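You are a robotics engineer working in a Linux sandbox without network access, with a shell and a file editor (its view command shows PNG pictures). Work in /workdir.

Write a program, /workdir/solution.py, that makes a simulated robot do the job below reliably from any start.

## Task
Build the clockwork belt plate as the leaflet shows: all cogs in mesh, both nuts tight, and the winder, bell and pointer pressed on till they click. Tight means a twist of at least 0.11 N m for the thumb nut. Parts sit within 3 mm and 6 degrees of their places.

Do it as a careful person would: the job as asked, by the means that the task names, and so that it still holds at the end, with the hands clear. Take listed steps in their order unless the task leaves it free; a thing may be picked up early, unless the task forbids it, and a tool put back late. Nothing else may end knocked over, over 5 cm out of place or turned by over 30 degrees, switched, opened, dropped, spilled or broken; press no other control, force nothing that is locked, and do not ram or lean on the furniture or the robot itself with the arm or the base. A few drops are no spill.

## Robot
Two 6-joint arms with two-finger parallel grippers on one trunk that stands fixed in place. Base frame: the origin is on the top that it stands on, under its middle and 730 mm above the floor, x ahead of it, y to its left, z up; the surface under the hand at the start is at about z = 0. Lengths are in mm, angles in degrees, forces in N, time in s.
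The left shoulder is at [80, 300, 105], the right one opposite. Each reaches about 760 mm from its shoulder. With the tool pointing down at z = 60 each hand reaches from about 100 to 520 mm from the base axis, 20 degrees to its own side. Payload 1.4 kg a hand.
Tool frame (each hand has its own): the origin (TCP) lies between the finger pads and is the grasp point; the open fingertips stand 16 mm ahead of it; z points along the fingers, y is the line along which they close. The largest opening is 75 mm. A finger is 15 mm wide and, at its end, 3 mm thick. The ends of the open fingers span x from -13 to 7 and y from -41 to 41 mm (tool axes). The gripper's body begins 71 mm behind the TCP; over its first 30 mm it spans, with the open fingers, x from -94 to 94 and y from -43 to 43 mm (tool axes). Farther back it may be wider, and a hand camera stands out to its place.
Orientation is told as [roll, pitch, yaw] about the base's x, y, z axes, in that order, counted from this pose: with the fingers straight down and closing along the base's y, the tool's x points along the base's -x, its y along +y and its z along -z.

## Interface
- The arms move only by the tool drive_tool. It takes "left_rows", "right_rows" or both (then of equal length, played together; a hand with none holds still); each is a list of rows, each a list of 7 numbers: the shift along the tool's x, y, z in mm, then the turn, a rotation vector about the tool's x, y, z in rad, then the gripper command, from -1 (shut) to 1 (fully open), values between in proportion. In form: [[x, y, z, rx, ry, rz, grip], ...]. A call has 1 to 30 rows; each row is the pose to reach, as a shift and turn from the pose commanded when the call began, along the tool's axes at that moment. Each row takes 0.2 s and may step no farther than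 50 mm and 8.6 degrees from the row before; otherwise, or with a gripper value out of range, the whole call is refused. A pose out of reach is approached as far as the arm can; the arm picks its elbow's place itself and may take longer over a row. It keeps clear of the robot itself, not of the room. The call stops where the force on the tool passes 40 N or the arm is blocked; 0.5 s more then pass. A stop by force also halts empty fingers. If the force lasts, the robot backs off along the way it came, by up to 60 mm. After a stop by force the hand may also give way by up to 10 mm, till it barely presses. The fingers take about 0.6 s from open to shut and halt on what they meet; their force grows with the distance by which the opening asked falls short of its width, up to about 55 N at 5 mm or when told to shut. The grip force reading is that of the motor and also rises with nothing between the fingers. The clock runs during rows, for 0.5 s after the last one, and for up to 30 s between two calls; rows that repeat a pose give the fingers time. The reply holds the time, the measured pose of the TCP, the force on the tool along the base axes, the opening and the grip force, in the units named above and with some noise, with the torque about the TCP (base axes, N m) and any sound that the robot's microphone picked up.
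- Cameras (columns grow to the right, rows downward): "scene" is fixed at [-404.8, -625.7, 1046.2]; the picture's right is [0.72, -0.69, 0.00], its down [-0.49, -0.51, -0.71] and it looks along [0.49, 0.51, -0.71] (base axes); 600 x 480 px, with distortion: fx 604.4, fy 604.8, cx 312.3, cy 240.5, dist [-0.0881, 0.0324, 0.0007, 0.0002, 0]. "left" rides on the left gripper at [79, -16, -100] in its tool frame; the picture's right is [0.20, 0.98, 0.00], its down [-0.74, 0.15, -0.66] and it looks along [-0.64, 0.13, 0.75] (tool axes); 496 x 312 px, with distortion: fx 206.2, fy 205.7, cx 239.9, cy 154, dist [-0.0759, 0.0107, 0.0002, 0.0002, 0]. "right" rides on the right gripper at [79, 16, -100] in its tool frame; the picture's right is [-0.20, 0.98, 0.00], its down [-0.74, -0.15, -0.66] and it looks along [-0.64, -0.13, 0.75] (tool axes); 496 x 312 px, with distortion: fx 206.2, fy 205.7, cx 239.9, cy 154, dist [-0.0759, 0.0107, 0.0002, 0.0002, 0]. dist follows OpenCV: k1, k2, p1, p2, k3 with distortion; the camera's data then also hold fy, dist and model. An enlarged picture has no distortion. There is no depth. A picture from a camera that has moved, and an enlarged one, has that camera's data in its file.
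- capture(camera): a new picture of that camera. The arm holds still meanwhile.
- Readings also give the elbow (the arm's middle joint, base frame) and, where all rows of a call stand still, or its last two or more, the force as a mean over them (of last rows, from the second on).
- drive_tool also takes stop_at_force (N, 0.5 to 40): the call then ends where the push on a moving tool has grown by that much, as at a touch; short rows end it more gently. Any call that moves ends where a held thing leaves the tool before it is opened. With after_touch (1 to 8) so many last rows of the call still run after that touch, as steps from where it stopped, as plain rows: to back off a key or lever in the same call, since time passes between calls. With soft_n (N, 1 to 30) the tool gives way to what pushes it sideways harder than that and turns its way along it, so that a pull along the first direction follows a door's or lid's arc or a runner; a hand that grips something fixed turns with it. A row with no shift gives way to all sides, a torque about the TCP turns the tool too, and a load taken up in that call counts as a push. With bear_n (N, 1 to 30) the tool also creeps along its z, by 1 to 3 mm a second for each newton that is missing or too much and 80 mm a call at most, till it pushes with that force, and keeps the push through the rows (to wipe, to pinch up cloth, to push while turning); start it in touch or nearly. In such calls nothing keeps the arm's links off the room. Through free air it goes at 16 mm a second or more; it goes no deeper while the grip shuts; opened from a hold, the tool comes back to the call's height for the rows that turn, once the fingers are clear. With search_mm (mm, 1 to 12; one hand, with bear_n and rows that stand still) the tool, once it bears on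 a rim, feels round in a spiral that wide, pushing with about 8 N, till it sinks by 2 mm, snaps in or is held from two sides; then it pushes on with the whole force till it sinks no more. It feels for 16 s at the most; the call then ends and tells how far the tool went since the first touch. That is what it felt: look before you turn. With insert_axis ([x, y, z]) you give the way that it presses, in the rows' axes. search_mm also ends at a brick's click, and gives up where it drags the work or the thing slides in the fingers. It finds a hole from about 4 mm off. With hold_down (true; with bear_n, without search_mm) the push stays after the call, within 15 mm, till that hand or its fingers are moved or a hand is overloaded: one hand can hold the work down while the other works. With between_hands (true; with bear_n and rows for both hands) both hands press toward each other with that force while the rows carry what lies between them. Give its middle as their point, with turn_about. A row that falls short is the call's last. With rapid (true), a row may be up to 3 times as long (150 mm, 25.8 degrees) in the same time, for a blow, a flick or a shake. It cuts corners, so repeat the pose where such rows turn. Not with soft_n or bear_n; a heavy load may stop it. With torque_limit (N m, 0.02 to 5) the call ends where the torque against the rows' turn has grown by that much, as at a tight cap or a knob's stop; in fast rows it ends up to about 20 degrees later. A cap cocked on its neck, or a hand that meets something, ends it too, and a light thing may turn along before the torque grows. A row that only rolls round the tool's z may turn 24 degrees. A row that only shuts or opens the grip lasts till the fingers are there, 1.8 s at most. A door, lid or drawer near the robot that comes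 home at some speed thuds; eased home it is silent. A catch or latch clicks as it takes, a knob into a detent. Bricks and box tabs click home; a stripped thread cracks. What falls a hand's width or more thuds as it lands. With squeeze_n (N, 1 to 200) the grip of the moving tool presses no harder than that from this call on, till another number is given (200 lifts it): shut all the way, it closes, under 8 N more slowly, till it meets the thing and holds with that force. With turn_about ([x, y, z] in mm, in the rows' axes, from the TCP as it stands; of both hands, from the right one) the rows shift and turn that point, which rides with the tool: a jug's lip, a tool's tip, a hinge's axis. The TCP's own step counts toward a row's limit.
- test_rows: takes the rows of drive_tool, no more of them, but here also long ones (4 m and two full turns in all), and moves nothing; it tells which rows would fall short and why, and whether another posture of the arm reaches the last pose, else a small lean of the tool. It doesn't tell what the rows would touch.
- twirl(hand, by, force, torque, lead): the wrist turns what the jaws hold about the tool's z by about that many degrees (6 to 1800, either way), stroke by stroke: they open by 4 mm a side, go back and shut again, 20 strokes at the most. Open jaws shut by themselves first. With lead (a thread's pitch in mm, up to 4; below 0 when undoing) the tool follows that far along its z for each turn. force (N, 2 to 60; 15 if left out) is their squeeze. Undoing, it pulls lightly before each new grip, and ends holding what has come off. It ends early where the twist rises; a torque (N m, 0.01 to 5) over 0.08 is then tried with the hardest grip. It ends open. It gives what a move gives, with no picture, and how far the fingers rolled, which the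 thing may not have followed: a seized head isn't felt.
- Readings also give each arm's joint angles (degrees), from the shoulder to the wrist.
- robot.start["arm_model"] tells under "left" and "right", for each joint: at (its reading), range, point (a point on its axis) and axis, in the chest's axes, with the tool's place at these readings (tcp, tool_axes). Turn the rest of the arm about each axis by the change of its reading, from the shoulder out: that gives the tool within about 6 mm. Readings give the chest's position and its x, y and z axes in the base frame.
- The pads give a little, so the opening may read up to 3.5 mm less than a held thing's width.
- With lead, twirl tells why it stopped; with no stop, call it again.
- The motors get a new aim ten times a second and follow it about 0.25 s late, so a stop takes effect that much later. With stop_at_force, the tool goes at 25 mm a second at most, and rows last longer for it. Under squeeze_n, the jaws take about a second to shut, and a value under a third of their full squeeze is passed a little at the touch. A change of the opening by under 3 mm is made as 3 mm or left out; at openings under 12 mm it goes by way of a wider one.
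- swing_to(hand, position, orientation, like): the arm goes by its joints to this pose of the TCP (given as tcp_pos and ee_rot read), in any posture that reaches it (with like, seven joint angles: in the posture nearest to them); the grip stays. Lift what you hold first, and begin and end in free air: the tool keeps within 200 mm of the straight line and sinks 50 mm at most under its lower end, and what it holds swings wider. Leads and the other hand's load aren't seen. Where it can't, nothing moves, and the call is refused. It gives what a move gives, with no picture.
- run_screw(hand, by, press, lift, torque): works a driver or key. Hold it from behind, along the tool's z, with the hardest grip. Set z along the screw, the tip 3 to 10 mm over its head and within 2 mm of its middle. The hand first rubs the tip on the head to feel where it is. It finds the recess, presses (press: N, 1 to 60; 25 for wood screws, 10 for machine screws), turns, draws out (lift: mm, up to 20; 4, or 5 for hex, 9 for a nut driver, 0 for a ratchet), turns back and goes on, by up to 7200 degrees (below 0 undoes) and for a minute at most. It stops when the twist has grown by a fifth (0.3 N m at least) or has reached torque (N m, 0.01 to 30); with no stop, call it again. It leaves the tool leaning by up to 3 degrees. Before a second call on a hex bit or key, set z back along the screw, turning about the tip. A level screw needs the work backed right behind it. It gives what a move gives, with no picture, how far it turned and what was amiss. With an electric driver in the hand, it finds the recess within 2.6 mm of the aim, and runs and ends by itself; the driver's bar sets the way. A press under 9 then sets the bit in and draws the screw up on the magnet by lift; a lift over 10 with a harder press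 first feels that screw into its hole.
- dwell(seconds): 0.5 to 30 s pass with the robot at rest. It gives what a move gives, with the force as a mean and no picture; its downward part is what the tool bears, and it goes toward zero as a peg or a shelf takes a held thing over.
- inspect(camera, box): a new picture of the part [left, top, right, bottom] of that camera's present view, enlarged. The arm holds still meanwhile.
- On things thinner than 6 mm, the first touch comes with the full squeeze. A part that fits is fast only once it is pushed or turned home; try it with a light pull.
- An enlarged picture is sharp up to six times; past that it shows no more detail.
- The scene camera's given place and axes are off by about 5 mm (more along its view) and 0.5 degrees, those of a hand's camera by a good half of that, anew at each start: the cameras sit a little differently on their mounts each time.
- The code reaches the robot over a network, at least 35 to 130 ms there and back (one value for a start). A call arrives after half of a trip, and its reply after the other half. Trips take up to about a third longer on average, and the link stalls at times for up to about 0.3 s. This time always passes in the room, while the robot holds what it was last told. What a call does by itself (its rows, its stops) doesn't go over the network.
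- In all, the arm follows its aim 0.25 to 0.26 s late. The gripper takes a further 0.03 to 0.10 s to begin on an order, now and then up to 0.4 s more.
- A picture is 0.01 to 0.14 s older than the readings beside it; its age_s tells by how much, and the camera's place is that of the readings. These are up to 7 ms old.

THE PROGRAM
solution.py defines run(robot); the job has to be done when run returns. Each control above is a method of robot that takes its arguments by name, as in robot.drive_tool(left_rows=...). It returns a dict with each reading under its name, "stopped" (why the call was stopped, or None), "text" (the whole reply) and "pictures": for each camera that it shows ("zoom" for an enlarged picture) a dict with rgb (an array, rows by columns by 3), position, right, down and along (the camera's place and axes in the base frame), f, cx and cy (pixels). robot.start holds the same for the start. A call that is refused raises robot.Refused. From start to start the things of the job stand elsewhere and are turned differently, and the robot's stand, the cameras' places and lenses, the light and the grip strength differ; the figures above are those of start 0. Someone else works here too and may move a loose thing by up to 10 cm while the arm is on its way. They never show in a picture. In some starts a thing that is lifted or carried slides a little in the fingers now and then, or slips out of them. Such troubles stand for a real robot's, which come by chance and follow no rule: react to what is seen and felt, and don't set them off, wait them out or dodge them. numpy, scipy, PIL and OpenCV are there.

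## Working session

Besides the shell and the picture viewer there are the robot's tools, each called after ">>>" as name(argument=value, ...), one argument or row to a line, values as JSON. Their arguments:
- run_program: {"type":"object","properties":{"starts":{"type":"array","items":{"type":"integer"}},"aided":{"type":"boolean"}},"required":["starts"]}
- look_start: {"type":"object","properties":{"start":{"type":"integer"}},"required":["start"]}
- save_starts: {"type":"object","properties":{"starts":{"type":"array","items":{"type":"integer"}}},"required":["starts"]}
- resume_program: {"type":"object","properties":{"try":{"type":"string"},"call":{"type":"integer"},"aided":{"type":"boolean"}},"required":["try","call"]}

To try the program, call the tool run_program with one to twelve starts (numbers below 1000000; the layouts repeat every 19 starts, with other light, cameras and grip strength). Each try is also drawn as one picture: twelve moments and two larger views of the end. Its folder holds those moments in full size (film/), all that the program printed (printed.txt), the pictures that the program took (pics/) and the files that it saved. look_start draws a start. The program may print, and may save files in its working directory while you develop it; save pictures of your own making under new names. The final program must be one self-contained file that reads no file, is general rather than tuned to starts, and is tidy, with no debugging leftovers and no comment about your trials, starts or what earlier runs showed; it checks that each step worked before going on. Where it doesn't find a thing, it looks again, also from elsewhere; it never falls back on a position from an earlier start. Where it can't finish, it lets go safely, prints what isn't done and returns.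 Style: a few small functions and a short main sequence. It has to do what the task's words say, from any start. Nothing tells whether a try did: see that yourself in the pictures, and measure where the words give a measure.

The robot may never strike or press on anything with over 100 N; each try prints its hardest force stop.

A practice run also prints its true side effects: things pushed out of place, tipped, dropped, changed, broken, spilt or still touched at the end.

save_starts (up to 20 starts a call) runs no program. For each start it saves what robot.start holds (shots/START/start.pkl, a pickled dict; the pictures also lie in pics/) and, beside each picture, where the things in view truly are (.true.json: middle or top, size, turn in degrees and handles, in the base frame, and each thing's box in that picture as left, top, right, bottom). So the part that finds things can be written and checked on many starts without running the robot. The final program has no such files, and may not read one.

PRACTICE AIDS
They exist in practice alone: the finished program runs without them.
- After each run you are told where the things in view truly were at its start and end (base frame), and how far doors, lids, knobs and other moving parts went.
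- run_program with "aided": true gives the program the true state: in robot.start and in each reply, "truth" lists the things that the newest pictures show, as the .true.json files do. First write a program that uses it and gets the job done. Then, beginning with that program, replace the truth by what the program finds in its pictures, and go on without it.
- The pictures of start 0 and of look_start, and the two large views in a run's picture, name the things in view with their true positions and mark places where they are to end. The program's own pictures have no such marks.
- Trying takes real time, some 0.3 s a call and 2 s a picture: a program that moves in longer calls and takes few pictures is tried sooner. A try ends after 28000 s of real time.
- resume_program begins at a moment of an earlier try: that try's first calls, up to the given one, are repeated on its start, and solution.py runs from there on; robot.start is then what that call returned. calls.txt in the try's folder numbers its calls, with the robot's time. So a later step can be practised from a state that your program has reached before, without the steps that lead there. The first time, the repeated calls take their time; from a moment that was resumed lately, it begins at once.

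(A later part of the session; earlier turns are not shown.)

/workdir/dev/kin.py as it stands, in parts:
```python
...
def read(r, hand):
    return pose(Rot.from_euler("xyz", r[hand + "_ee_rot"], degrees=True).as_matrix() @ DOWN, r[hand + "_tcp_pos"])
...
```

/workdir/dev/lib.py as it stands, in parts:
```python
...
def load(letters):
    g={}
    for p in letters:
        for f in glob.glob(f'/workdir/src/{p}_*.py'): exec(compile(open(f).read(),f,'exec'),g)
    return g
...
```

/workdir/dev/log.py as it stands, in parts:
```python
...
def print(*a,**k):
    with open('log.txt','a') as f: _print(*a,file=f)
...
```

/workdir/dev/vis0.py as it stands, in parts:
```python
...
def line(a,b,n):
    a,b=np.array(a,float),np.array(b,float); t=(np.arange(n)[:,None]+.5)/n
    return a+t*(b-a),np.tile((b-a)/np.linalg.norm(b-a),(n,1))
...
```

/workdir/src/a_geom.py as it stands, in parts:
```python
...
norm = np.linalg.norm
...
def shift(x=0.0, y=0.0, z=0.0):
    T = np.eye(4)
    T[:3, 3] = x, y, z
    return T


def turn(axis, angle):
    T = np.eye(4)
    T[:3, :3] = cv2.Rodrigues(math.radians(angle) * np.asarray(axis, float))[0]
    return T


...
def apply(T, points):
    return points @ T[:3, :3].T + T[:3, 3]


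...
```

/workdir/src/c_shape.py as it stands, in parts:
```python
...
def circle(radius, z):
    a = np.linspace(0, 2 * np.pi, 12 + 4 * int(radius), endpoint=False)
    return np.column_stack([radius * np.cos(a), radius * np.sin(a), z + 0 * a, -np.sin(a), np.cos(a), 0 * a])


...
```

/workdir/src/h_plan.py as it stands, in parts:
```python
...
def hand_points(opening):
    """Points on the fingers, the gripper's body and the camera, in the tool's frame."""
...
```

```bash
cd /workdir && cat src/i_skill.py src/j_fit.py src/k_main.py; cat dev/log.py dev/m1.py dev/ed.py dev/lib.py dev/r.py res.sh lg.sh
```

```text
# ---------------------------------------------------------------- looking closely

def outline_points(part, pose, margin=4.0):
    points = part.shape.edges[:, :3]
    return apply(pose, (points[::5, None] + corners([-margin] * 3, [margin] * 3) * 0.6).reshape(-1, 3))


def lookout(bench, arm, spot, columns):
    """The effort and the joint angles for a look down at a spot."""
    x, y, _ = spot - arm_base(arm.hand)
    poses = [shift(*spot[:2]) @ turn(Z, math.degrees(math.atan2(y, x)) + yaw) @ DOWN for yaw in (0, 45, -45, 90, -90)]
    return min(((effort(bench, arm, columns, arm.pose_at(q), 0, 75) + 0.01 * math.hypot(x, y), q)
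                for q in map(arm.raised, poses)), key=lambda option: option[0])


def sweep(bench, part):
    """Looks for a part with the hands' cameras, first where the scene camera sees worst."""
    columns = bench.columns(part)
    starts = [spot for name, spot in bench.missed if name == part.name] or [arm_base("left")]
    spots = [apply(bench.board, spot) for spot in grid(*SEARCH_AREA, 135)]
    for spot in sorted(spots, key=lambda spot: norm(spot - starts[-1])):
        cost, q, arm = min(((*lookout(bench, arm, spot, columns), arm) for arm in bench.arms),
                           key=lambda option: option[0] + 4 * option[2].parked)
        if cost == math.inf:
            continue
        take_over(bench, arm)
        arm.opening = 75.0
        arm.travel(q)
        view = arm.look(spot + corners([-130, -130, 0], [130, 130, 30]), 0.5)
        cover(view, bench.landmarks(), bench.plate)
        for other in bench.parts:
            if other.pose is not None and view.grain(other.pose[:3, 3]) > 0.1:
                cover(view, other.shape, other.pose)
        search(bench, view, [other for other in bench.parts if other.pose is None and not other.fitted],
               [spot + near for near in grid([-130, -130], [130, 130], 90)])
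        if part.pose is not None:
            return


def sight_loose(bench, arm, part):
    """Looks closely at a loose part and notes its pose; gives by how much the arm sees it too high."""
    view = arm.look(outline_points(part, part.pose, 20), 0.3)
    pose, share = find_part(view, part, bench, [centre(part, part.pose)], 22, [3, 3, 3, 2, 2, 10])
    if share < SURE or abs(pose[2, 3] - grounded(view, part, bench, pose)[2, 3]) > 15:
        bench.missed.append((part.name, part.pose[:3, 3]))
        part.pose = None
        raise Trouble(f"the {part.name} is not where it was")
    if part.radius < 30:
        pose = refine(arm.look(outline_points(part, pose), 0.15), part.shape, pose, [2, 2, 2, 2, 2, 5])
    error = pose[2, 3] - grounded(view, part, bench, pose)[2, 3]
    part.pose = shift(z=-error) @ (levelled(pose, pose[2, 3]) if tilt(pose) < 5 else pose)
    print("  loose", pose[:3, 3], error)
    return error


def sight_held(arm, part):
    """Sees anew how a part sits in the hand."""
    expected = arm.pose @ arm.grip
    view = arm.look(outline_points(part, expected), 0.3 if part.kind == "bar" else max(0.12, part.radius / 120))
    pose, share = find_held(view, part, expected, pitch_axis=arm.pose[:3, 1])
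    if share < SURE - 0.1:
        raise Trouble(f"the {part.name} is not seen in the hand")
    arm.grip = inv(arm.pose) @ pose


def sight_on_pin(bench, arm, part, yaw):
    """The home of a part as the arm sees it and how high the part sits over it, or None."""
    view, plate = sight_plate(bench, arm)
    bench.plate, home = levelled(plate), plate @ part.home(yaw)
    pose, share = find_held(view, part, home, (1, 1, 3, 1, 1, 15))
    if share < SURE - 0.1:
        return None
    middle = part.height / 2 * Z
    sight = unit(apply(pose, middle) - view.eye)
    (height, _), miss, *_ = np.linalg.lstsq(np.column_stack([Z, -sight]), view.eye - apply(home, middle))
    print("  check", share, height, miss, tilt(inv(home) @ pose), heading(inv(plate) @ pose))
    return (plate @ part.home(heading(inv(plate) @ pose)), height) if miss < 5 else None


# ---------------------------------------------------------------- picking and putting

def close_on(arm, part, pose):
    """Shuts the fingers on a part that is at this pose."""
    grip = inv(arm.pose) @ pose
    arm.set_opening(0)
    if abs(arm.width + 1.5 - part.width) > 3.5:
        arm.set_opening(part.width + 14)
        raise Trouble(f"the fingers missed the {part.name}")
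    grip[1, 3] = 0
    arm.grip = grip


def pick(bench, arm, part, planner):
    """Takes a loose part the way the planner finds best."""
    take_over(bench, arm)
    arm.opening = 75.0
    for attempt in range(4):
        grasp = planner()[1]
        if grasp is None:
            part.pose = None
            raise Trouble(f"there is no way to take the {part.name}")
        hover = arm.raised(grasp, grasp[2, 3] + 35)
        if attempt == 3 or attempt and abs(hover - arm.q).max() < 17:
            break
        arm.travel(hover)
        error = sight_loose(bench, arm, part)
    arm.opening = part.width + 14
    arm.approach(shift(z=error) @ grasp, rise=20, tolerance=1.2, tries=3)
    pose = part.pose
    for other in bench.parts:  # its twin may have been noted at the same place
        if other.pose is not None and norm(other.pose[:2, 3] - pose[:2, 3]) < 10:
            other.pose = None
    close_on(arm, part, shift(z=error) @ pose)
    arm.lift(20)
    sight_held(arm, part)


def let_go(arm, part, height=25):
    arm.set_opening(part.width + 7)
    arm.grip = None
    arm.lift(height)


def put_down(bench, arm, part, targets):
    cost, target = cheapest(bench, arm, part, arm.grip, targets, 22, bench.columns(part))
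    if cost == math.inf:
        raise Trouble(f"there is no place for the {part.name}")
    goal = target @ inv(arm.grip)
    arm.travel(arm.joints_for(shift(z=20) @ goal))
    arm.slide(shift(z=-6) @ goal)
    let_go(arm, part)
    part.pose = target


def fetch(bench, part):
    """Gives an arm that holds the part in a way that suits its pin; it may have to be put elsewhere first."""
    for _ in range(3):
        cost, arm = min(((plan_fitting(bench, arm, part)[0] + 4 * arm.parked, arm) for arm in bench.arms),
                        key=lambda option: option[0])
        print(part.name, part.pose[:3, 3], arm.hand, cost)
        if cost < 29:
            pick(bench, arm, part, lambda: plan_fitting(bench, arm, part))
            return arm
        arm, targets = plan_relay(bench, part)
        pick(bench, arm, part, lambda: plan(bench, arm, part, targets, 22))
        put_down(bench, arm, part, targets)
    raise Trouble(f"the {part.name} stays out of reach")
# ---------------------------------------------------------------- fitting

CAPS = "pointer", "bell", "winder"
TIGHT = 0.28  # N m; well over what is asked, as the reading is a rough one
BEARING = 12.0  # N; keeps the plate from turning along with a nut
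# For each cog: its teeth, the cog on the plate that they mesh with, and that one's teeth.
MESHES = {"copper double cog": [(12, "large gold cog", 24)],
          "middle silver cog": [(16, "copper double cog", 20), (16, "gold double cog", 10)],
          "single copper cog": [(20, "gold double cog", 16)],
          "small silver cog": [(12, "single copper cog", 20)]}


def partner_yaw(pin, yaw, teeth, partner_pin, partner_teeth):
    x, y, _ = np.subtract(PINS[partner_pin], PINS[pin])
    bearing = math.degrees(math.atan2(y, x))
    return bearing + 180 + (teeth * (bearing - yaw) - 180) / partner_teeth


def meshing_yaw(bench, part, yaw):
    """The yaw close to this one at which a cog's teeth fall between those of the cogs on the plate."""
    cogs = {other.name: (other.pin, other.yaw) for other in bench.parts}
    wishes = [(teeth, partner_yaw(*cogs[other], other_teeth, part.pin, teeth))
              for teeth, other, other_teeth in MESHES.get(part.name, ())]
    if part.name == "gold double cog":  # leaves room for the cog that goes between it and the copper one
        between = partner_yaw(*cogs["copper double cog"], 20, "back middle", 16)
        wishes = [(10, partner_yaw("back middle", between, 16, part.pin, 10))]
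    if not wishes:
        return yaw
    phase = sum(np.exp(1j * math.radians(teeth * (wish - yaw))) for teeth, wish in wishes)
    return yaw + np.angle(phase, deg=True) / wishes[0][0]


def height_over(arm, pose):
    """How far the held part still is over this pose."""
    return (arm.pose @ arm.grip)[2, 3] - pose[2, 3]


def thread_on(bench, arm, part):
    """Carries a held part over its pin and starts it on it; gives its home as the arm sees it."""
    _, home = cheapest(bench, arm, part, arm.grip, homes(bench, part), part.drop + 17, bench.columns(part))
    yaw = meshing_yaw(bench, part, heading(inv(bench.plate) @ home))
    goal = bench.plate @ part.home(yaw) @ inv(arm.grip)
    arm.travel(arm.joints_for(shift(z=part.drop + 17) @ goal))
    arm.approach(shift(z=part.drop + 8) @ goal, 10, tries=1)
    for along, across in (0, 0), (1.8, 0), (-1.8, 0), (0, 0), (3.4, 0), (-3.4, 0), (0, 1.5), (0, -1.5):
        before = arm.grip
        sight_held(arm, part)
        view, plate = sight_plate(bench, arm, held=part)
        bench.plate = levelled(plate)
        yaw = meshing_yaw(bench, part, yaw + heading(inv(before) @ arm.grip) * (part.kind == "cog"))
        home = plate @ part.home(yaw)
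        sight = unit((home - view.pose)[:3, 3] * [1, 1, 0])  # depth is what a camera tells worst
        home = shift(*along * sight + across * np.cross(Z, sight)) @ home
        goal = shift(z=part.drop) @ home @ inv(arm.grip)
        holes = [apply(arm.grip, y * Y) for y in ((-76, 76) if part.kind == "bar" else (0,))]
        arm.approach(shift(z=3) @ goal, 12, holes, 0.7, 4)
        print("  aim", apply(arm.pose, np.array(holes)) - apply(goal, np.array(holes)))
        arm.slide(shift(z=-6) @ goal, speed=3)
        print("  depth", part.drop - height_over(arm, home), (arm.pose @ arm.grip - home)[:2, 3])
        if part.drop - height_over(arm, home) > (1.5 if part.kind in CAPS else 2.5):
            return home
        arm.lift(13)
    raise Trouble(f"the {part.name} does not go on its pin")


def seat(bench, arm, part, home):
    """Lowers a part to its seat; a cog that lands on teeth is lifted and turned a little."""
    pitch = 360 / MESHES[part.name][0][0] if part.name in MESHES else 0
    for step in (0, 0.2, -0.2, 0.4, -0.4, 0.1, -0.1, 0.3, -0.3, 0.5) if pitch else (0, 0):
        goal = home @ turn(Z, step * pitch) @ inv(arm.grip)
        if step:
            arm.slide(at(arm.pose_at(arm.goal), goal[:3, 3] + 8.5 * Z), rest=0)
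            arm.slide(shift(z=8.5) @ goal, rest=0)
        arm.slide(shift(z=-1.5) @ goal, speed=4)
        print("  seat", step, height_over(arm, home), arm.reply[arm.hand + "_force"])
        if height_over(arm, home) < 3:
            return True
    return False


def press(bench, arm, part, home):
    """Pushes a cap down, harder and harder; True if it clicks."""
    if tilt(arm.grip) < 140:  # held from the side, it can't be pushed hard
        return False
    for force in 4, 8, 12, 16, 20, 25, 30:
        arm.send([arm.aim] * 3, push=[force - 2, force, force])
        print("  press", force, height_over(arm, home), (arm.pose @ arm.grip - home)[:2, 3], arm.reply[arm.hand + "_force"])
        clicked = "click" in arm.reply["text"]
        if clicked:
            break
    arm.send([arm.aim] * 3, push=[force * 2 / 3, force / 3, 0])
    return clicked


def stroke_range(arm, grasp):
    """The longest run of clockwise turns of a grasp about its own axis that the arm can follow."""
    bearing = heading(grasp @ DOWN) - SIDE[arm.hand] * arm.joints_for(grasp)[5]
    poses = [at(turn(Z, bearing + angle), grasp[:3, 3]) @ DOWN for angle in range(112, -113, -7)]
    runs = itertools.groupby(poses, key=lambda pose: slack(arm.joints_for(pose)) > 3)
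    return max((list(run) for fine, run in runs if fine), key=len, default=[grasp])


def twist(arm):
    """The clockwise torque that the hand puts on what it holds."""
    return arm.reply[arm.hand + "_torque"][2]


def tighten(arm):
    """Turns on in small steps for as long as the nut resists; True once it is tight."""
    for _ in range(15):
        last = twist(arm)
        arm.move([arm.joints_for(arm.pose_at(arm.goal) @ turn(Z, 4))], rest=2, free=False, push=BEARING)
        print("  twist", twist(arm), arm.aim - arm.q, arm.q[5])
        if min(last, twist(arm)) > TIGHT or twist(arm) < 0.1:
            break
    return min(last, twist(arm)) > TIGHT


def stroke(arm, poses, pace):
    """Turns a held nut through these poses of the tool, bearing down on it; True if it has come tight."""
    route = [arm.joints_for(pose) for pose in poses[::-pace][::-1]]
    for _ in range(10):
        route = [q for q in route if (arm.q[5] - q[5]) * SIDE[arm.hand] > 4]
        if not route:
            return False
        arm.send([arm.aim], push=BEARING)
        try:
            arm.move(route, spin=25, free=False, push=BEARING, torque_limit=TIGHT + 0.04)
            if twist(arm) < 0.13:
                return False
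        except Stopped:
            arm.send([arm.aim], push=BEARING)
        if tighten(arm):
            return True
    return False


def screw_down(bench, arm, part, home):
    """Runs a held nut down its post, stroke by stroke; True once it is tight."""
    poses, left = stroke_range(arm, arm.pose), 360 * height_over(arm, home)
    for _ in range(40):
        first = arm.q[5]
        tight = stroke(arm, poses, 2 if left > 200 else 1)
        left -= abs(arm.q[5] - first)
        print("  stroke", first, arm.q[5], left, twist(arm))
        arm.send([arm.aim])
        if tight:
            return True
        arm.set_opening(part.width + 14)
        grasp = bench.plate @ part.home(0) @ shift(z=21.5) @ DOWN
        arm.move([arm.joints_for(shift(z=4) @ pose) for pose in stroke_range(arm, grasp)[::3][::-1]], spin=25)
        _, plate = sight_plate(bench, arm)
        bench.plate = levelled(plate)
        poses = stroke_range(arm, plate @ part.home(0) @ shift(z=21.5) @ DOWN)
        arm.approach(poses[0], 9, tolerance=1.8, tries=2)
        close_on(arm, part, plate @ part.home(0))
        poses = [shift(*(arm.pose - poses[0])[:3, 3]) @ pose for pose in poses]
    return False


def take_on_pin(bench, arm, part, pose):
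    """Grips a part anew that sits on its pin."""
    _, grasp, _ = plan(bench, arm, replace(part, pose=pose), [pose], 10, upright=part.kind == "nut")
    if grasp is None:
        raise Trouble(f"there is no way to take the {part.name} on its pin")
    arm.opening = part.width + 10
    arm.travel(arm.joints_for(shift(z=20) @ grasp))
    arm.approach(grasp, rise=18, tolerance=1.2, tries=3)
    close_on(arm, part, pose)


def fit(bench, part):
    """Brings a loose part to its pin and makes it fast, till it is both felt and seen to be so."""
    arm = fetch(bench, part)
    home = thread_on(bench, arm, part)
    finish = screw_down if part.kind == "nut" else press if part.kind in CAPS else seat
    for _ in range(3):
        felt = finish(bench, arm, part, home)
        yaw = heading(inv(bench.plate) @ arm.pose @ arm.grip)
        let_go(arm, part, part.drop + 10)
        seen = sight_on_pin(bench, arm, part, yaw)
        if seen is None:
            raise Trouble(f"the {part.name} is not seen on its pin")
        home, height = seen
        if felt and height < 2.5:
            part.yaw = heading(inv(bench.plate) @ home)
            return
        take_on_pin(bench, arm, part, shift(z=height) @ home)
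    raise Trouble(f"the {part.name} does not go home")
# ---------------------------------------------------------------- the job

TRIES = 7


def locate(bench, part):
    for look in survey, sweep, survey:
        if part.pose is None:
            survey(bench) if look is survey else sweep(bench, part)
    if part.pose is None:
        raise Trouble(f"the {part.name} is not found")


def free_hands(bench, part):
    """Puts down what a hand still holds, and lifts the open hands."""
    for arm in bench.arms:
        if arm.grip is not None and arm.opening == 0 and arm.width > 2:
            arm.slide(at(arm.pose, np.r_[arm.pose[:2, 3], max(arm.pose[2, 3], 100)]))
            put_down(bench, arm, part, [pose for poses in free_places(bench, part) for pose in poses[::2]])
        elif not arm.parked:
            arm.grip = None
            arm.set_opening(max(arm.opening, arm.width + 7))
            arm.move([arm.raised(arm.pose)], speed=15)


def install(bench, part):
    for part.setbacks in range(TRIES):
        try:
            free_hands(bench, part) if part.setbacks else None
            locate(bench, part)
            fit(bench, part)
            return bench.missed.clear()
        except (Trouble, bench.robot.Refused) as trouble:
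            print(f"Setback: {trouble}.")
    raise Trouble(f"the {part.name} could not be fitted")
# ---- development logging
import pickle, os
np.set_printoptions(precision=2,suppress=True,linewidth=200)
_N=[0]; _T0=time.time(); _print=print
def print(*a,**k):
    with open('log.txt','a') as f: _print(*a,file=f)
def _shot(view,shape,pose,tag,size=420):
    u=projected(view,shape,pose)[1] if pose is not None else np.zeros((0,2))
    im=view.rgb[:,:,::-1].copy(); k=2 if im.shape[1]<700 else 1
    im=cv2.resize(im,None,fx=k,fy=k,interpolation=cv2.INTER_CUBIC)
    for p in (u+.5)*k-.5: cv2.circle(im,tuple(int(x) for x in np.round(p*16)),14,(255,255,0),-1,cv2.LINE_AA,4)
    _N[0]+=1; name=f'v{_N[0]:03d}_{tag}'.replace(' ','_'); cv2.imwrite(name+'.jpg',im); return name
def _keep(_name,view,**k):
    pickle.dump(dict(png=cv2.imencode('.png',view.rgb)[1],pose=view.pose,focal=view.focal,centre=view.centre,
        screens=[getattr(s,'keywords',None) for s in view.screens],**k),open(_name+'.pkl','wb'))
_fh=find_held
def find_held(view,part,expected,*a,**k):
    pose,share=_fh(view,part,expected,*a,**k); n=_shot(view,part.shape,pose,'held '+part.name); _keep(n,view,expected=expected,found=pose,name=part.name)
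    print('   ',n,'%.2f'%share,None if pose is None else np.r_[pose[:3,3]-expected[:3,3],to_vector(inv(expected)@pose)[3:]]); return pose,share
_fp=find_plate
def find_plate(view,shape,guesses,reach,*a,**k):
    pose,share=_fp(view,shape,guesses,reach,*a,**k)
    if reach<=15:
        n=_shot(view,shape,pose,'plate'); print('   ',n,'%.2f'%share,to_vector(pose),len(projected(view,shape,pose)[0]))
    return pose,share
_fq=find_part
def find_part(view,part,bench,spots,reach,*a,**k):
    pose,share=_fq(view,part,bench,spots,reach,*a,**k)
    if reach>15:
        n='scene '+part.name
        if view.focal<2000 and view.eye[2]<500: n=_shot(view,part.shape,pose,'loose '+part.name); _keep(n,view,spots=spots,plate=bench.plate,found=pose,name=part.name)
        print('   ',n,'%.2f'%share,None if pose is None else (pose[:3,3],round(tilt(pose),1)))
    return pose,share
_se=search
def search(bench,view,*a,**k):
    if view.eye[2]>500 and not os.path.exists('mosaic.pkl'): _keep('mosaic',view,plate=bench.plate)
    return _se(bench,view,*a,**k)
_cal=calibrate
def calibrate(bench,arm):
    _cal(bench,arm); print('    errors',arm.hand,arm.errors,[apply(arm.mount,t)-FINGERTIP for t in arm.finger_sightings])
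class Counted:
    def __init__(s,robot,n=0): s.t=0; print(time.ctime()); s.r,s.n,s.start,s.Refused=robot,n,robot.start,robot.Refused
    def __getattr__(s,name):
        f=getattr(s.r,name)
        def call(**k):
            r=f(**k); s.n+=1; s.t=r.get('time',s.t)
            extra=[l for l in r['text'].split('\n') if not l.startswith(('left','right','time:','chest'))]
            if name not in('inspect','capture') and (extra or r.get('stopped')): print('    !',s.n,name,r.get('stopped'),extra)
            return r
        return call
def save_state(bench,i):
    r=bench.robot; bench.robot=None
    for a in bench.arms: a.robot=None
    st=dict(plate=bench.plate,parts=[(p.pose,p.yaw) for p in bench.parts],arms=[dict(a.__dict__) for a in bench.arms],n=r.n,i=i,start=r.start,extra={k:v for k,v in bench.__dict__.items() if k not in('robot','parts','arms','plate')})
    pickle.dump(st,open(f'state{i:02d}.pkl','wb')); bench.robot=r
    for a in bench.arms: a.robot=r
    print(f'== step {i} {bench.parts[i].name if i<15 else ""}: call {r.n}, {time.time()-_T0:.0f} s, sim {r.t:.0f}')
def load_state(robot,path):
    st=pickle.load(open(path,'rb')); r=Counted(robot,st['n']); r.start=st['start']
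    b=Bench.__new__(Bench); b.robot,b.parts,b.plate,b.arms=r,leaflet(),st['plate'],[]; b.__dict__.update(st['extra'])
    for p,(T,f) in zip(b.parts,st['parts']): p.pose,p.yaw=T,f
    for d in st['arms']:
        a=Arm.__new__(Arm); a.__dict__.update(d); a.robot=r; a.command=d.get('command',a.aim); b.arms.append(a)
    return b,st['i']
def truth(robot,*names):
    r=robot.capture(camera='left'); r2=robot.capture(camera='scene'); seen=[]
    T=r.get('truth',[]),r2.get('truth',[])
    for t in T:
        for o in (t if isinstance(t,list) else t.get('things',[])):
            line=(o['name'],o.get('centre'),o.get('yaw'),o.get('tilt'))
            if any(n in o['name'] for n in names) and line not in seen: seen.append(line)
    print('    truth',seen)
_SL=[]; _send=Arm.send
def _s2(self,aims,**k):
    try: _send(self,aims,**k)
    finally:
        _SL.append((self.hand,self.q,self.command,self.reply[self.hand+'_force'],self.reply[self.hand+'_torque'])); pass
Arm.send=_s2
def run(robot):
    bench=Bench(Counted(robot))
    for i,part in enumerate(bench.parts):
        save_state(bench,i); install(bench,part)
    save_state(bench,15)
    for arm in bench.arms: arm.park()
def sub(f,a,b,n=1):
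    import glob; f=glob.glob(f'/workdir/src/{f}_*.py')[0] if len(f)==1 else f
    s=open(f).read(); assert a in s,(f,a); open(f,'w').write(s.replace(a,b) if n==0 else s.replace(a,b,n))
def cut(f,a,b,new):
    import glob; f=glob.glob(f'/workdir/src/{f}_*.py')[0] if len(f)==1 else f
    s=open(f).read(); i=s.index(a); j=s.index(b,i) if b else len(s); open(f,'w').write(s[:i]+new+s[j:])
import glob,pickle,sys,time,json
def load(letters):
    g={}
    for p in letters:
        for f in glob.glob(f'/workdir/src/{p}_*.py'): exec(compile(open(f).read(),f,'exec'),g)
    return g
globals().update({k:v for k,v in load('abcdefghijk').items() if not k.startswith('__')})
np.set_printoptions(precision=2,suppress=True,linewidth=200)
def picview(p,pose=None): return View(np.maximum(p['rgb'],1),camera_pose(p) if pose is None else pose,p['f'],np.array([p['cx'],p['cy']]))
def overlay(v,items,size=400,margin=15,box=None):
    U=[projected(v,s,T)[1] for s,T in items]; A=np.vstack(U+[v.pixels(T[:3,3])[None] for s,T in items])
    c=(A.min(0)+A.max(0))/2; h=np.ptp(A,axis=0).max()/2+margin; k=size/2/h
    M=np.array([[k,0,size/2-k*c[0]],[0,k,size/2-k*c[1]]])
    im=cv2.warpAffine(v.rgb[:,:,::-1].copy(),M,(size,size),flags=cv2.INTER_CUBIC)
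    for u,col in zip(U,itertools.cycle([(255,255,0),(255,0,255),(0,255,0)])):
        for p in u@M[:,:2].T+M[:,2]: cv2.circle(im,tuple(int(x) for x in np.round(p*16)),14,col,-1,cv2.LINE_AA,4)
    return im
def sheet(ims,cols,name='/workdir/view/a.png'):
    ims=list(ims)
    while len(ims)%cols: ims.append(0*ims[0])
    cv2.imwrite(name,np.vstack([np.hstack(ims[i:i+cols]) for i in range(0,len(ims),cols)]))
def label(im,t):
    cv2.putText(im,t,(3,14),0,.45,(0,0,0),3); cv2.putText(im,t,(3,14),0,.45,(255,255,255),1); return im
def bundle(views,poses,make,par,free,doubt,reaches=(1.2,.8,.5,.4,.4,.4),sig=1.):
    par=dict(par); g0=list(poses); poses=list(poses); ch=np.zeros((len(poses),6))
    for reach in reaches:
        Js,rs,Ws,wins=[],[],[],[]
        sh=make(**par)
        alts=[make(**{**par,f:par[f]+1e-3}) for f in free]
        for i,(v,T) in enumerate(zip(views,poses)):
            P,u,n=projected(v,sh,T); gr=v.grain(T[:3,3]); win=max(1.5,reach/gr)
            o,s=v.edges(u,n,round(win)); J=np.zeros((len(P),len(free)+6*len(poses)))
            for k,a in enumerate(alts):
                u2=projected(v,a,T)[1]; j=norm(u[:,None]-u2[None],axis=2).argmin(1); d=((u2[j]-u)*n).sum(1)/1e-3
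                J[:,k]=np.where(abs(d)<30/gr,d,0)
            ac=np.column_stack([((v.pixels(P+.01*a)-u)*n).sum(1)/.01 for a in(X,Y,Z)])
            S=np.hstack([ac,np.radians(np.cross(P-T[:3,3],ac))]); J[:,len(free)+6*i:][:,:6]=S
            Js.append(J); rs.append(o+S@ch[i]); Ws.append(np.minimum(s/.5,1)**2*4); wins.append(0*o+win)
        J=np.vstack(Js); r,W,win=map(np.concatenate,(rs,Ws,wins)); x=np.r_[np.zeros(len(free)),ch.ravel()]
        pr=np.diag(1/np.square(np.r_[[sig]*len(free),np.tile(doubt,len(poses))]))
        for it in range(5):
            w=W/(1+((r-J@x)/(.5*win))**2)**2; x=np.linalg.solve(J.T*w@J+pr,J.T*w@r)
        for k,f in enumerate(free): par[f]+=x[k]
        ch=x[len(free):].reshape(-1,6); poses=[at(turn(c[3:],1)@G,G[:3,3]+c[:3]) for c,G in zip(ch,g0)]
    print({k:round(float(v),2) for k,v in par.items()},'rms %.2f'%np.sqrt((w*(r-J@x)**2).sum()/w.sum()),[round(float(agreement(v,make(**par),T).mean()),2) for v,T in zip(views,poses)])
    return par,poses
def run(robot):
    bench,first=load_state(robot,'/workdir/runs/STATE')
    for i,part in list(enumerate(bench.parts))[first:LAST]:
        save_state(bench,i); install(bench,part)
    save_state(bench,LAST)
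    for arm in bench.arms: arm.park()
#!/bin/bash
# res.sh rundir step last [template]
sed "s#STATE#$1/state$(printf %02d $2).pkl#; s#LAST#$3#" /workdir/dev/${4:-r}.py > /workdir/dev/_r.py
cd /workdir && python3 build.py $(ls src/*.py) dev/log.py dev/_r.py && grep "== step $2 " runs/$1/log.txt
#!/bin/bash
# lg.sh run [from-pattern]
d=$(ls -d /workdir/runs/$1* | head -1)
sed -n "/${2:-.}/,\$p" $d/log.txt | sed 's/np.float64//g; s/array//g; s/  */ /g; s/\(\.[0-9][0-9]\)[0-9]*/\1/g'
```

View /workdir/start0/pics/000_scene.png

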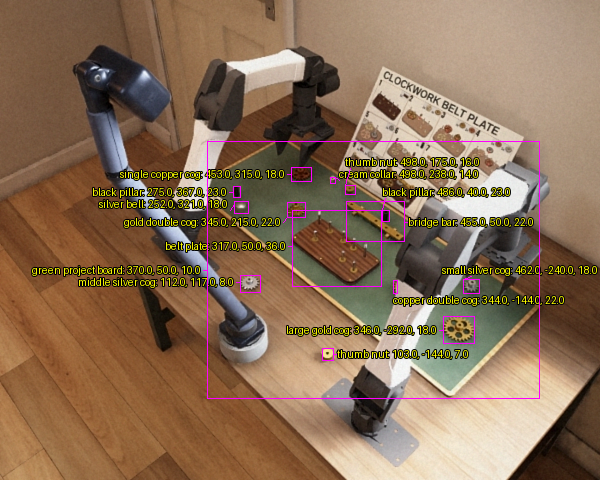

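```bash
cd /workdir && cat dev/x4.py && ls runs/022_start0 runs/022_start7 && nproc && free -g && python3 - <<'E'
import pickle,collections,re
for s in (0,7):
    d=pickle.load(open(f'runs/022_start{s}/reach.pkl','rb'))
    print(len(d))
    c=collections.Counter(re.sub(r'[-0-9.]+','#',t)[:260] for T,q,t in d)
    for k,v in c.most_common(12): print(v,repr(k))
E
```

```text
def run(robot):
    bench=Bench(robot); bench.arms[1].park(); arm=bench.arms[0]; rng=np.random.default_rng(int(abs(robot.start['right_tcp_pos'][2])*1000)); out=[]
    arm.move([arm.joints_for(shift(290,150,115)@turn(Z,-30)@DOWN)])
    while len(out)<450:
        p=np.array([rng.uniform(40,260),rng.uniform(-130,420),rng.choice([22,22,60,115])])
        if min(norm(p[:2]),norm(p[:2]-[60,300]))>215: continue
        T=shift(*p)@turn(Z,rng.uniform(-180,180))@turn(Y,-rng.choice([0,0,8,16,24,32,-8,-16]))@DOWN
        q=arm.joints_for(T)
        if slack(q)<3: continue
        mid=(q+arm.q)/2
        r=robot.test_rows(left_rows=arm.rows([mid,q])['left_rows'])
        out.append((T,q,r['text']))
    pickle.dump(out,open('reach.pkl','wb'))
runs/022_start0:
calls.txt
film
film.png
pics
printed.txt
reach.pkl
solution.py

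runs/022_start7:
calls.txt
film
film.png
pics
printed.txt
reach.pkl
solution.py
2
               total        used        free      shared  buff/cache   available
Mem:               3           0           3           0           0           3
Swap:              0           0           0
450
281 'every row is in reach'
86 "left hand would fall short: row # (row #: the arm would meet the robot's body; short by # mm and # degrees; no clear posture reaches the last pose from here)"
77 "left hand would fall short: row # (row #: the arm would meet the robot's body; short by # mm and # degrees; no clear posture reaches the last pose from here; it does with the tool turned by [#, #, #] degrees about the base axes)"
2 'left hand would fall short: row # (row #: joint # at its end (# is at the shoulder); short by # mm and # degrees; no clear posture reaches the last pose from here)'
2 'left hand would fall short: row # (row #: joint # at its end (# is at the shoulder); short by # mm and # degrees; another posture of the arm reaches the last pose)'
1 "left hand would fall short: row # (row #: the arm would meet the robot's body; short by # mm and # degrees; another posture of the arm reaches the last pose)"
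1 'left hand would fall short: row # (row #: joint #, # at its end (# is at the shoulder); short by # mm and # degrees; another posture of the arm reaches the last pose)'
450
273 'every row is in reach'
98 "left hand would fall short: row # (row #: the arm would meet the robot's body; short by # mm and # degrees; no clear posture reaches the last pose from here)"
70 "left hand would fall short: row # (row #: the arm would meet the robot's body; short by # mm and # degrees; no clear posture reaches the last pose from here; it does with the tool turned by [#, #, #] degrees about the base axes)"
8 "left hand would fall short: row # (row #: the arm would meet the robot's body; short by # mm and # degrees; another posture of the arm reaches the last pose)"
1 'left hand would fall short: row # (row #: joint # at its end (# is at the shoulder); short by # mm and # degrees; another posture of the arm reaches the last pose)'
```

```bash
cd /workdir && cat > dev/selfc.py <<'E'
exec(open('/workdir/dev/lib.py').read())
import matplotlib
E
python3 -c "import matplotlib; print(matplotlib.__version__)"; python3 -c "import sklearn"; cat > dev/selfc.py <<'E'
exec(open('/workdir/dev/lib.py').read())
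import re
D=[x for s in (0,7) for x in pickle.load(open(f'/workdir/runs/022_start{s}/reach.pkl','rb'))]
D=[(T,q,t) for T,q,t in D if 'joint' not in t]
bad=np.array(['body' in t for T,q,t in D])
P=np.array([T[:3,3] for T,q,t in D]); Q=np.array([q for T,q,t in D])
im=np.full((900,1000,3),255,np.uint8)
def px(p): return (int(500-(p[1]-150)*1.5),int(600-p[0]*1.9))
def px(p): return (int(500-(p[1]-150)*1.7),int(650-p[0]*1.7))
cv2.circle(im,px([0,0]),int(55*1.7),(0,0,0),1);cv2.circle(im,px([60,300]),int(50*1.7),(0,0,0),1)
for (T,q,t),b in zip(D,bad):
    c=(0,0,255) if b else (0,160,0)
    cv2.circle(im,px(T[:3,3]),3 if T[2,3]<30 else 2,c,-1 if T[2,3]<30 else 1)
    cv2.line(im,px(T[:3,3]),px(T[:3,3]+T[:3,0]*8),c,1)
cv2.imwrite('/workdir/view/a.png',im)
print([t for T,q,t in D if 'body' in t][:5])
E
python3 dev/selfc.py
```

```text
["left hand would fall short: row 2 (row 2: the arm would meet the robot's body; short by 25.0 mm and 4.0 degrees; no clear posture reaches the last pose from here; it does with the tool turned by [-13.0, 3.0, -6.0] degrees about the base axes)", "left hand would fall short: row 2 (row 2: the arm would meet the robot's body; short by 39.0 mm and 6.0 degrees; no clear posture reaches the last pose from here; it does with the tool turned by [17.0, 25.0, 0.0] degrees about the base axes)", "left hand would fall short: row 2 (row 2: the arm would meet the robot's body; short by 64.0 mm and 2.0 degrees; no clear posture reaches the last pose from here; it does with the tool turned by [-2.0, 15.0, 0.0] degrees about the base axes)", "left hand would fall short: row 2 (row 2: the arm would meet the robot's body; short by 6.0 mm and 3.0 degrees; no clear posture reaches the last pose from here; it does with the tool turned by [18.0, 24.0, 4.0] degrees about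 the base axes)", "left hand would fall short: row 2 (row 2: the arm would meet the robot's body; short by 37.0 mm and 10.0 degrees; no clear posture reaches the last pose from here; it does with the tool turned by [-14.0, 3.0, -4.0] degrees about the base axes)"]Traceback (most recent call last):
  File "<string>", line 1, in <module>
    import matplotlib; print(matplotlib.__version__)
    ^^^^^^^^^^^^^^^^^
ModuleNotFoundError: No module named 'matplotlib'
Traceback (most recent call last):
  File "<string>", line 1, in <module>
    import sklearn
ModuleNotFoundError: No module named 'sklearn'
```

View /workdir/view/a.png

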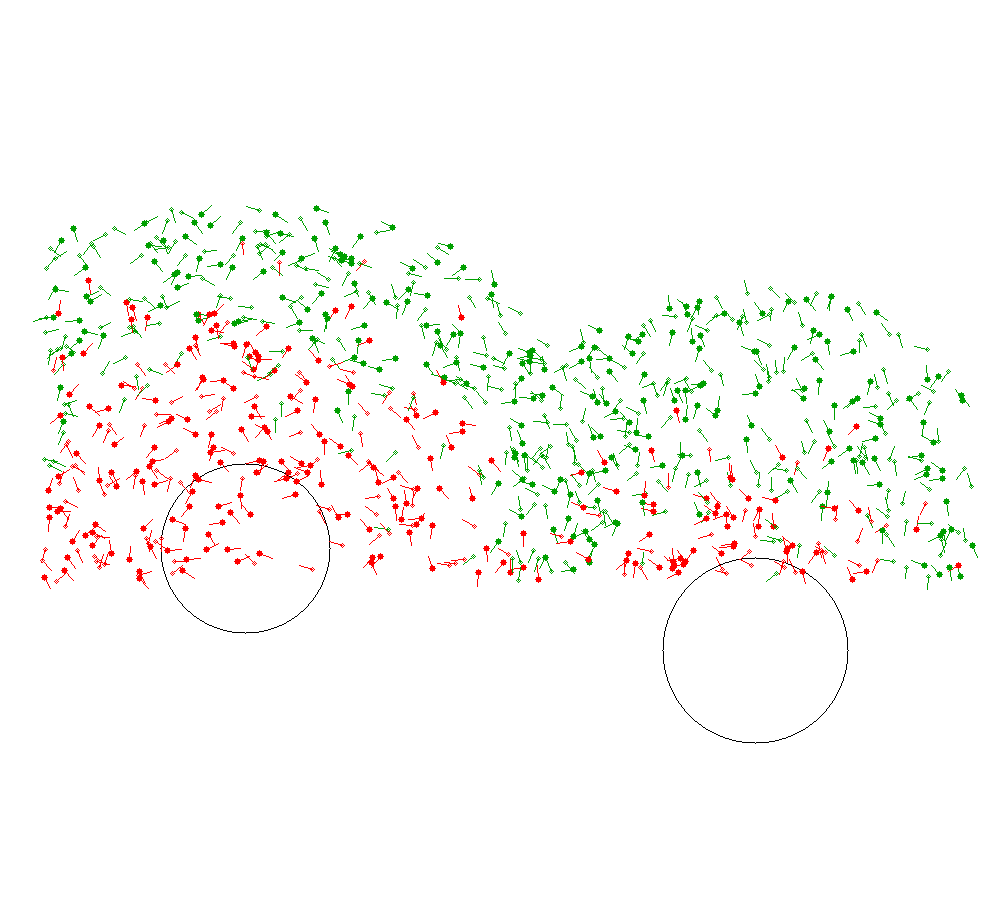

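```bash
cd /workdir && cat > dev/selfc.py <<'E'
exec(open('/workdir/dev/lib.py').read())
import re
D=[x for s in (0,7) for x in pickle.load(open(f'/workdir/runs/022_start{s}/reach.pkl','rb'))]
D=[(T,q,t) for T,q,t in D if 'joint' not in t]
bad=np.array(['body' in t for T,q,t in D])
TT=np.array([T for T,q,t in D]); P=TT[:,:3,3]; Q=np.array([q for T,q,t in D])
L=hand_points(75); W=np.array([apply(T,L) for T in TT])
near_pole=norm(P[:,:2],axis=1)<norm(P[:,:2]-[60,300],axis=1)-20
for name,sel,c in (('pole',near_pole,[0,0]),('base',~near_pole,[60,300])):
    for top in (120,170,250,900):
        d=np.where(W[sel][...,2]<top,norm(W[sel][...,:2]-c,axis=2),999).min(1); b=bad[sel]
        print(name,top,'bad',b.sum(),'of',len(b),'bad d pct',np.percentile(d[b],[50,90,95,99,100]),'good d',np.percentile(d[~b],[0,1,5,10,25,50]))
d=norm(W[...,:2],axis=2).min(1)
for i in np.argsort(-d*(bad&near_pole))[:12]: print(d[i].round(),P[i],Q[i],D[i][2][50:130])
d=norm(W[...,:2]-[60,300],axis=2).min(1)
print()
for i in np.argsort(-d*(bad&~near_pole))[:25]: print(d[i].round(),P[i],Q[i],D[i][2][50:130])
E
python3 dev/selfc.py
```

```text
pole 120 bad 85 of 361 bad d pct [ 12.54  49.88  67.1   99.16 100.54] good d [ 7.42 20.06 28.46 37.73 56.54 83.45]
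pole 170 bad 85 of 361 bad d pct [11.4  33.13 55.56 78.99 85.43] good d [ 0.24  4.99 19.35 28.7  43.53 69.69]
pole 250 bad 85 of 361 bad d pct [10.4  21.67 32.77 67.47 77.76] good d [ 0.24  2.15 14.94 21.98 40.79 64.61]
pole 900 bad 85 of 361 bad d pct [10.   21.67 32.77 67.47 77.76] good d [ 0.24  2.15 14.94 21.98 40.61 64.61]
base 120 bad 255 of 533 bad d pct [ 27.69  70.98  83.81 100.76 117.76] good d [ 26.95  46.75  59.23  67.12  83.81 108.95]
base 170 bad 255 of 533 bad d pct [20.85 57.09 67.66 86.37 94.63] good d [14.17 26.82 49.39 58.26 75.11 95.16]
base 250 bad 255 of 533 bad d pct [19.3  54.54 66.6  86.37 94.63] good d [ 5.36 11.37 34.18 47.69 70.97 90.97]
base 900 bad 255 of 533 bad d pct [19.3  54.54 66.6  86.37 94.63] good d [ 5.36 11.37 34.18 47.69 70.97 90.97]
78.0 [ 66.49 113.86  60.  ] [ 81.33 -39.78 147.89  42.41  76.95 -21.77] would meet the robot's body; short by 41.0 mm and 15.0 degrees; no clear posture
66.0 [104.54 102.14  22.  ] [ 79.32 -33.97 154.95  27.27  94.24   6.82] would meet the robot's body; short by 6.0 mm and 2.0 degrees; no clear posture r
55.0 [ 41.69 127.57  22.  ] [109.51 -14.49 141.19  53.3   90.   -66.45] would meet the robot's body; short by 42.0 mm and 24.0 degrees; another posture 
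49.0 [ 83.26 -46.74  22.  ] [88.43 45.18 70.05 80.59 92.46 -8.62] would meet the robot's body; short by 5.0 mm and 1.0 degrees; no clear posture r
33.0 [50.75 70.3  22.  ] [ 81.71  -2.28 131.01  51.27  90.    73.92] would meet the robot's body; short by 13.0 mm and 1.0 degrees; no clear posture 
31.0 [ 81.85 -60.93  22.  ] [ 89.02  24.2   97.88  52.78  83.86 -49.96] would meet the robot's body; short by 9.0 mm and 3.0 degrees; no clear posture r
29.0 [141.06  46.17  22.  ] [ 73.05   2.83 124.47  51.27 105.94  84.79] would meet the robot's body; short by 6.0 mm and 2.0 degrees; no clear posture r
27.0 [56.77 74.2  22.  ] [ 85.84  -5.05 132.47  50.3   97.67  73.37] would meet the robot's body; short by 12.0 mm and 1.0 degrees; no clear posture 
22.0 [68.06 61.79 22.  ] [ 92.11 -13.1  140.34  33.38 104.44  35.33] would meet the robot's body; short by 17.0 mm and 2.0 degrees; no clear posture 
21.0 [52.44 75.83 22.  ] [ 97.31 -14.81 141.25  37.57 108.14  47.37] would meet the robot's body; short by 20.0 mm and 3.0 degrees; no clear posture 
21.0 [93.28 81.31 22.  ] [ 83.55  -4.45 132.06  45.11  86.68 -24.4 ] would meet the robot's body; short by 17.0 mm and 6.0 degrees; no clear posture 
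21.0 [48.79 56.14 22.  ] [ 97.59   7.03 121.25  51.71  90.   -28.68] would meet the robot's body; short by 66.0 mm and 23.0 degrees; no clear posture

95.0 [ 68.78 136.22  22.  ] [ 71.97 -18.58 143.96  54.62  90.    74.29] would meet the robot's body; short by 8.0 mm and 1.0 degrees; no clear posture r
88.0 [103.41 162.04  60.  ] [ 89.   -13.82 133.51  66.63  94.9  -37.63] would meet the robot's body; short by 6.0 mm and 3.0 degrees; no clear posture r
87.0 [ 45.49 143.91  22.  ] [110.57 -19.61 144.61  55.    90.   -69.71] would meet the robot's body; short by 28.0 mm and 17.0 degrees; no clear posture
86.0 [195.41 172.61  22.  ] [ 71.42 -20.9  149.99  49.39 105.93 -95.51] would meet the robot's body; short by 9.0 mm and 10.0 degrees; no clear posture 
81.0 [ 51.54 147.97  22.  ] [ 94.29 -27.84 148.04  50.76 103.25  55.21] would meet the robot's body; short by 14.0 mm and 1.0 degrees; no clear posture 
80.0 [157.41 183.17  22.  ] [ 66.87 -23.88 147.11  56.76  90.   -83.16] would meet the robot's body; short by 6.0 mm and 4.0 degrees; no clear posture r
77.0 [174.56 394.95  22.  ] [-65.18 -21.76 147.81  56.17  82.31  73.84] would meet the robot's body; short by 6.0 mm and 4.0 degrees; no clear posture r
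77.0 [111.24 154.82  22.  ] [ 53.96 -25.14 147.8   57.34  90.    91.36] would meet the robot's body; short by 11.0 mm and 4.0 degrees; no clear posture 
72.0 [ 59.97 158.17  22.  ] [ 72.27 -26.05 148.27  57.78  90.    79.23] would meet the robot's body; short by 38.0 mm and 6.0 degrees; no clear posture 
68.0 [ 45.44 162.94  22.  ] [ 78.1  -26.3  148.4   57.9   90.    75.05] would meet the robot's body; short by 47.0 mm and 6.0 degrees; no clear posture 
68.0 [150.25 403.2   22.  ] [-66.67 -25.97 148.23  57.74  90.    72.67] would meet the robot's body; short by 16.0 mm and 10.0 degrees; no clear posture
67.0 [172.   407.41  22.  ] [-39.57 -20.92 144.44  49.84  85.52 -33.84] would meet the robot's body; short by 41.0 mm and 5.0 degrees; another posture o
67.0 [ 88.99 166.24  22.  ] [  57.29  -20.92  146.27   66.43   60.03 -112.66] would meet the robot's body; short by 35.0 mm and 21.0 degrees; no clear posture
66.0 [ 48.78 135.99  22.  ] [ 91.    -9.33 137.24  52.09  90.    10.97] would meet the robot's body; short by 13.0 mm and 3.0 degrees; no clear posture 
66.0 [118.91 178.33  22.  ] [ 98.25 -16.95 147.73  57.56 103.71 -58.26] would meet the robot's body; short by 25.0 mm and 19.0 degrees; no clear posture
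65.0 [164.36 412.66  60.  ] [-72.89 -30.82 143.51  66.84  82.01  93.34] would meet the robot's body; short by 51.0 mm and 99.0 degrees; another posture 
64.0 [101.9  409.87  22.  ] [-83.44 -25.   147.72  57.28  90.    41.35] would meet the robot's body; short by 50.0 mm and 24.0 degrees; no clear posture
63.0 [198.02 409.6   22.  ] [-67.73 -27.71 153.63  50.65  74.36 102.56] would meet the robot's body; short by 45.0 mm and 84.0 degrees; no clear posture
62.0 [ 52.42 419.24  60.  ] [-80.93 -26.3  139.5   66.8   90.   -36.67] would meet the robot's body; short by 74.0 mm and 14.0 degrees; no clear posture
61.0 [202.24 237.39  22.  ] [ 23.92 -11.24 138.76  52.48  90.    -0.58] would meet the robot's body; short by 9.0 mm and 0.0 degrees; no clear posture r
61.0 [138.18 408.69  22.  ] [-25.51 -26.98 150.62  58.46  97.72 -74.77] would meet the robot's body; short by 8.0 mm and 1.0 degrees; no clear posture r
60.0 [195.49 357.08  22.  ] [-15.04 -14.83 141.43  53.4   90.   -26.98] would meet the robot's body; short by 23.0 mm and 2.0 degrees; no clear posture 
58.0 [190.5  287.26  22.  ] [ 15.72 -19.6  144.61  54.99  90.   -31.65] would meet the robot's body; short by 17.0 mm and 1.0 degrees; another posture o
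56.0 [138.11 199.25  22.  ] [ 72.09 -30.74 150.52  60.22  90.   -80.04] would meet the robot's body; short by 24.0 mm and 17.0 degrees; no clear posture
56.0 [181.8  226.47  22.  ] [ 35.55 -24.43 146.46  51.21  85.7  -32.31] would meet the robot's body; short by 15.0 mm and 4.0 degrees; no clear posture 
```

```bash
cd /workdir && cat > dev/selfc.py <<'E'
exec(open('/workdir/dev/lib.py').read())
import re
from scipy.optimize import minimize
D=[x for s in (0,7) for x in pickle.load(open(f'/workdir/runs/022_start{s}/reach.pkl','rb'))]
D=[(T,q,t) for T,q,t in D if 'joint' not in t]
bad=np.array(['body' in t for T,q,t in D])
TT=np.array([T for T,q,t in D]); P=TT[:,:3,3]; Q=np.array([q for T,q,t in D])
pts=dict(tip=[0,0,5],f1=[-5,45,0],f2=[-5,-45,0],mid=[-25,0,-35],b0=[-44,0,-70],b1=[-44,0,-110],b2=[-44,0,-166],cam=[79,-16,-100],back=[-94,0,-75])
W=np.array([apply(T,np.array(list(pts.values()),float)) for T in TT])
def seg(p,a,b):
    t=np.clip(((p-a)*(b-a)).sum(-1)/((b-a)**2).sum(-1),0,1); return norm(p-a-t[...,None]*(b-a),axis=-1)
sh=np.array([apply(shift(60,300,105)@turn(Z,-q[0]),np.array([20,0,0.])) for q in Q])
el=np.array([apply(shift(60,300,105)@turn(Z,-q[0]),np.array([20+264*math.sin(math.radians(q[1])),0,264*math.cos(math.radians(q[1]))])) for q in Q])
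F={}
for k,n in enumerate(pts):
    F[n,'pole']=norm(W[:,k,:2],axis=1); F[n,'base']=seg(W[:,k],np.array([60,300,0.]),np.array([60,300,80.])); F[n,'upper']=seg(W[:,k],sh,el); F[n,'sh']=norm(W[:,k]-sh,axis=1)
M=np.array(list(F.values())).T
# greedy: add thresholds that cover bad at least cost in good
left=bad.copy(); lost=np.zeros(len(bad),bool); th={}
while left.any():
    best=None
    for j,key in enumerate(F):
        for r in np.unique(np.ceil(M[left,j]+.01)):
            c=M[:,j]<r; g=(c&left).sum()/(3+(c&~bad&~lost).sum())
            if best is None or g>best[0]: best=g,key,r,c
    g,key,r,c=best; th[key]=r; print(key,r,(c&left).sum(),(c&~bad&~lost).sum()); left&=~c; lost|=c&~bad
print(lost.sum(),th)
E
python3 dev/selfc.py
```

```text
('b0', 'upper') 109.0 161 0
('cam', 'sh') 64.0 40 0
('mid', 'pole') 67.0 26 1
('tip', 'pole') 92.0 28 9
('mid', 'base') 131.0 21 6
('b2', 'pole') 80.0 10 3
('cam', 'pole') 20.0 4 0
('b0', 'base') 149.0 15 12
('cam', 'upper') 47.0 3 0
('b0', 'pole') 97.0 8 7
('f2', 'pole') 60.0 3 0
('cam', 'sh') 69.0 3 2
('b1', 'base') 160.0 2 1
('cam', 'base') 91.0 2 2
('f1', 'base') 79.0 1 0
('b1', 'base') 162.0 1 2
('cam', 'pole') 33.0 1 2
('cam', 'upper') 57.0 1 2
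('mid', 'base') 138.0 1 2
('b2', 'pole') 88.0 1 4
('b2', 'base') 189.0 1 5
('cam', 'pole') 45.0 1 5
('cam', 'sh') 82.0 2 14
('b2', 'base') 202.0 2 15
('f1', 'pole') 92.0 1 11
('f2', 'base') 116.0 1 17
122 {('b0', 'upper'): np.float64(109.0), ('cam', 'sh'): np.float64(82.0), ('mid', 'pole'): np.float64(67.0), ('tip', 'pole'): np.float64(92.0), ('mid', 'base'): np.float64(138.0), ('b2', 'pole'): np.float64(88.0), ('cam', 'pole'): np.float64(45.0), ('b0', 'base'): np.float64(149.0), ('cam', 'upper'): np.float64(57.0), ('b0', 'pole'): np.float64(97.0), ('f2', 'pole'): np.float64(60.0), ('b1', 'base'): np.float64(162.0), ('cam', 'base'): np.float64(91.0), ('f1', 'base'): np.float64(79.0), ('b2', 'base'): np.float64(202.0), ('f1', 'pole'): np.float64(92.0), ('f2', 'base'): np.float64(116.0)}
```

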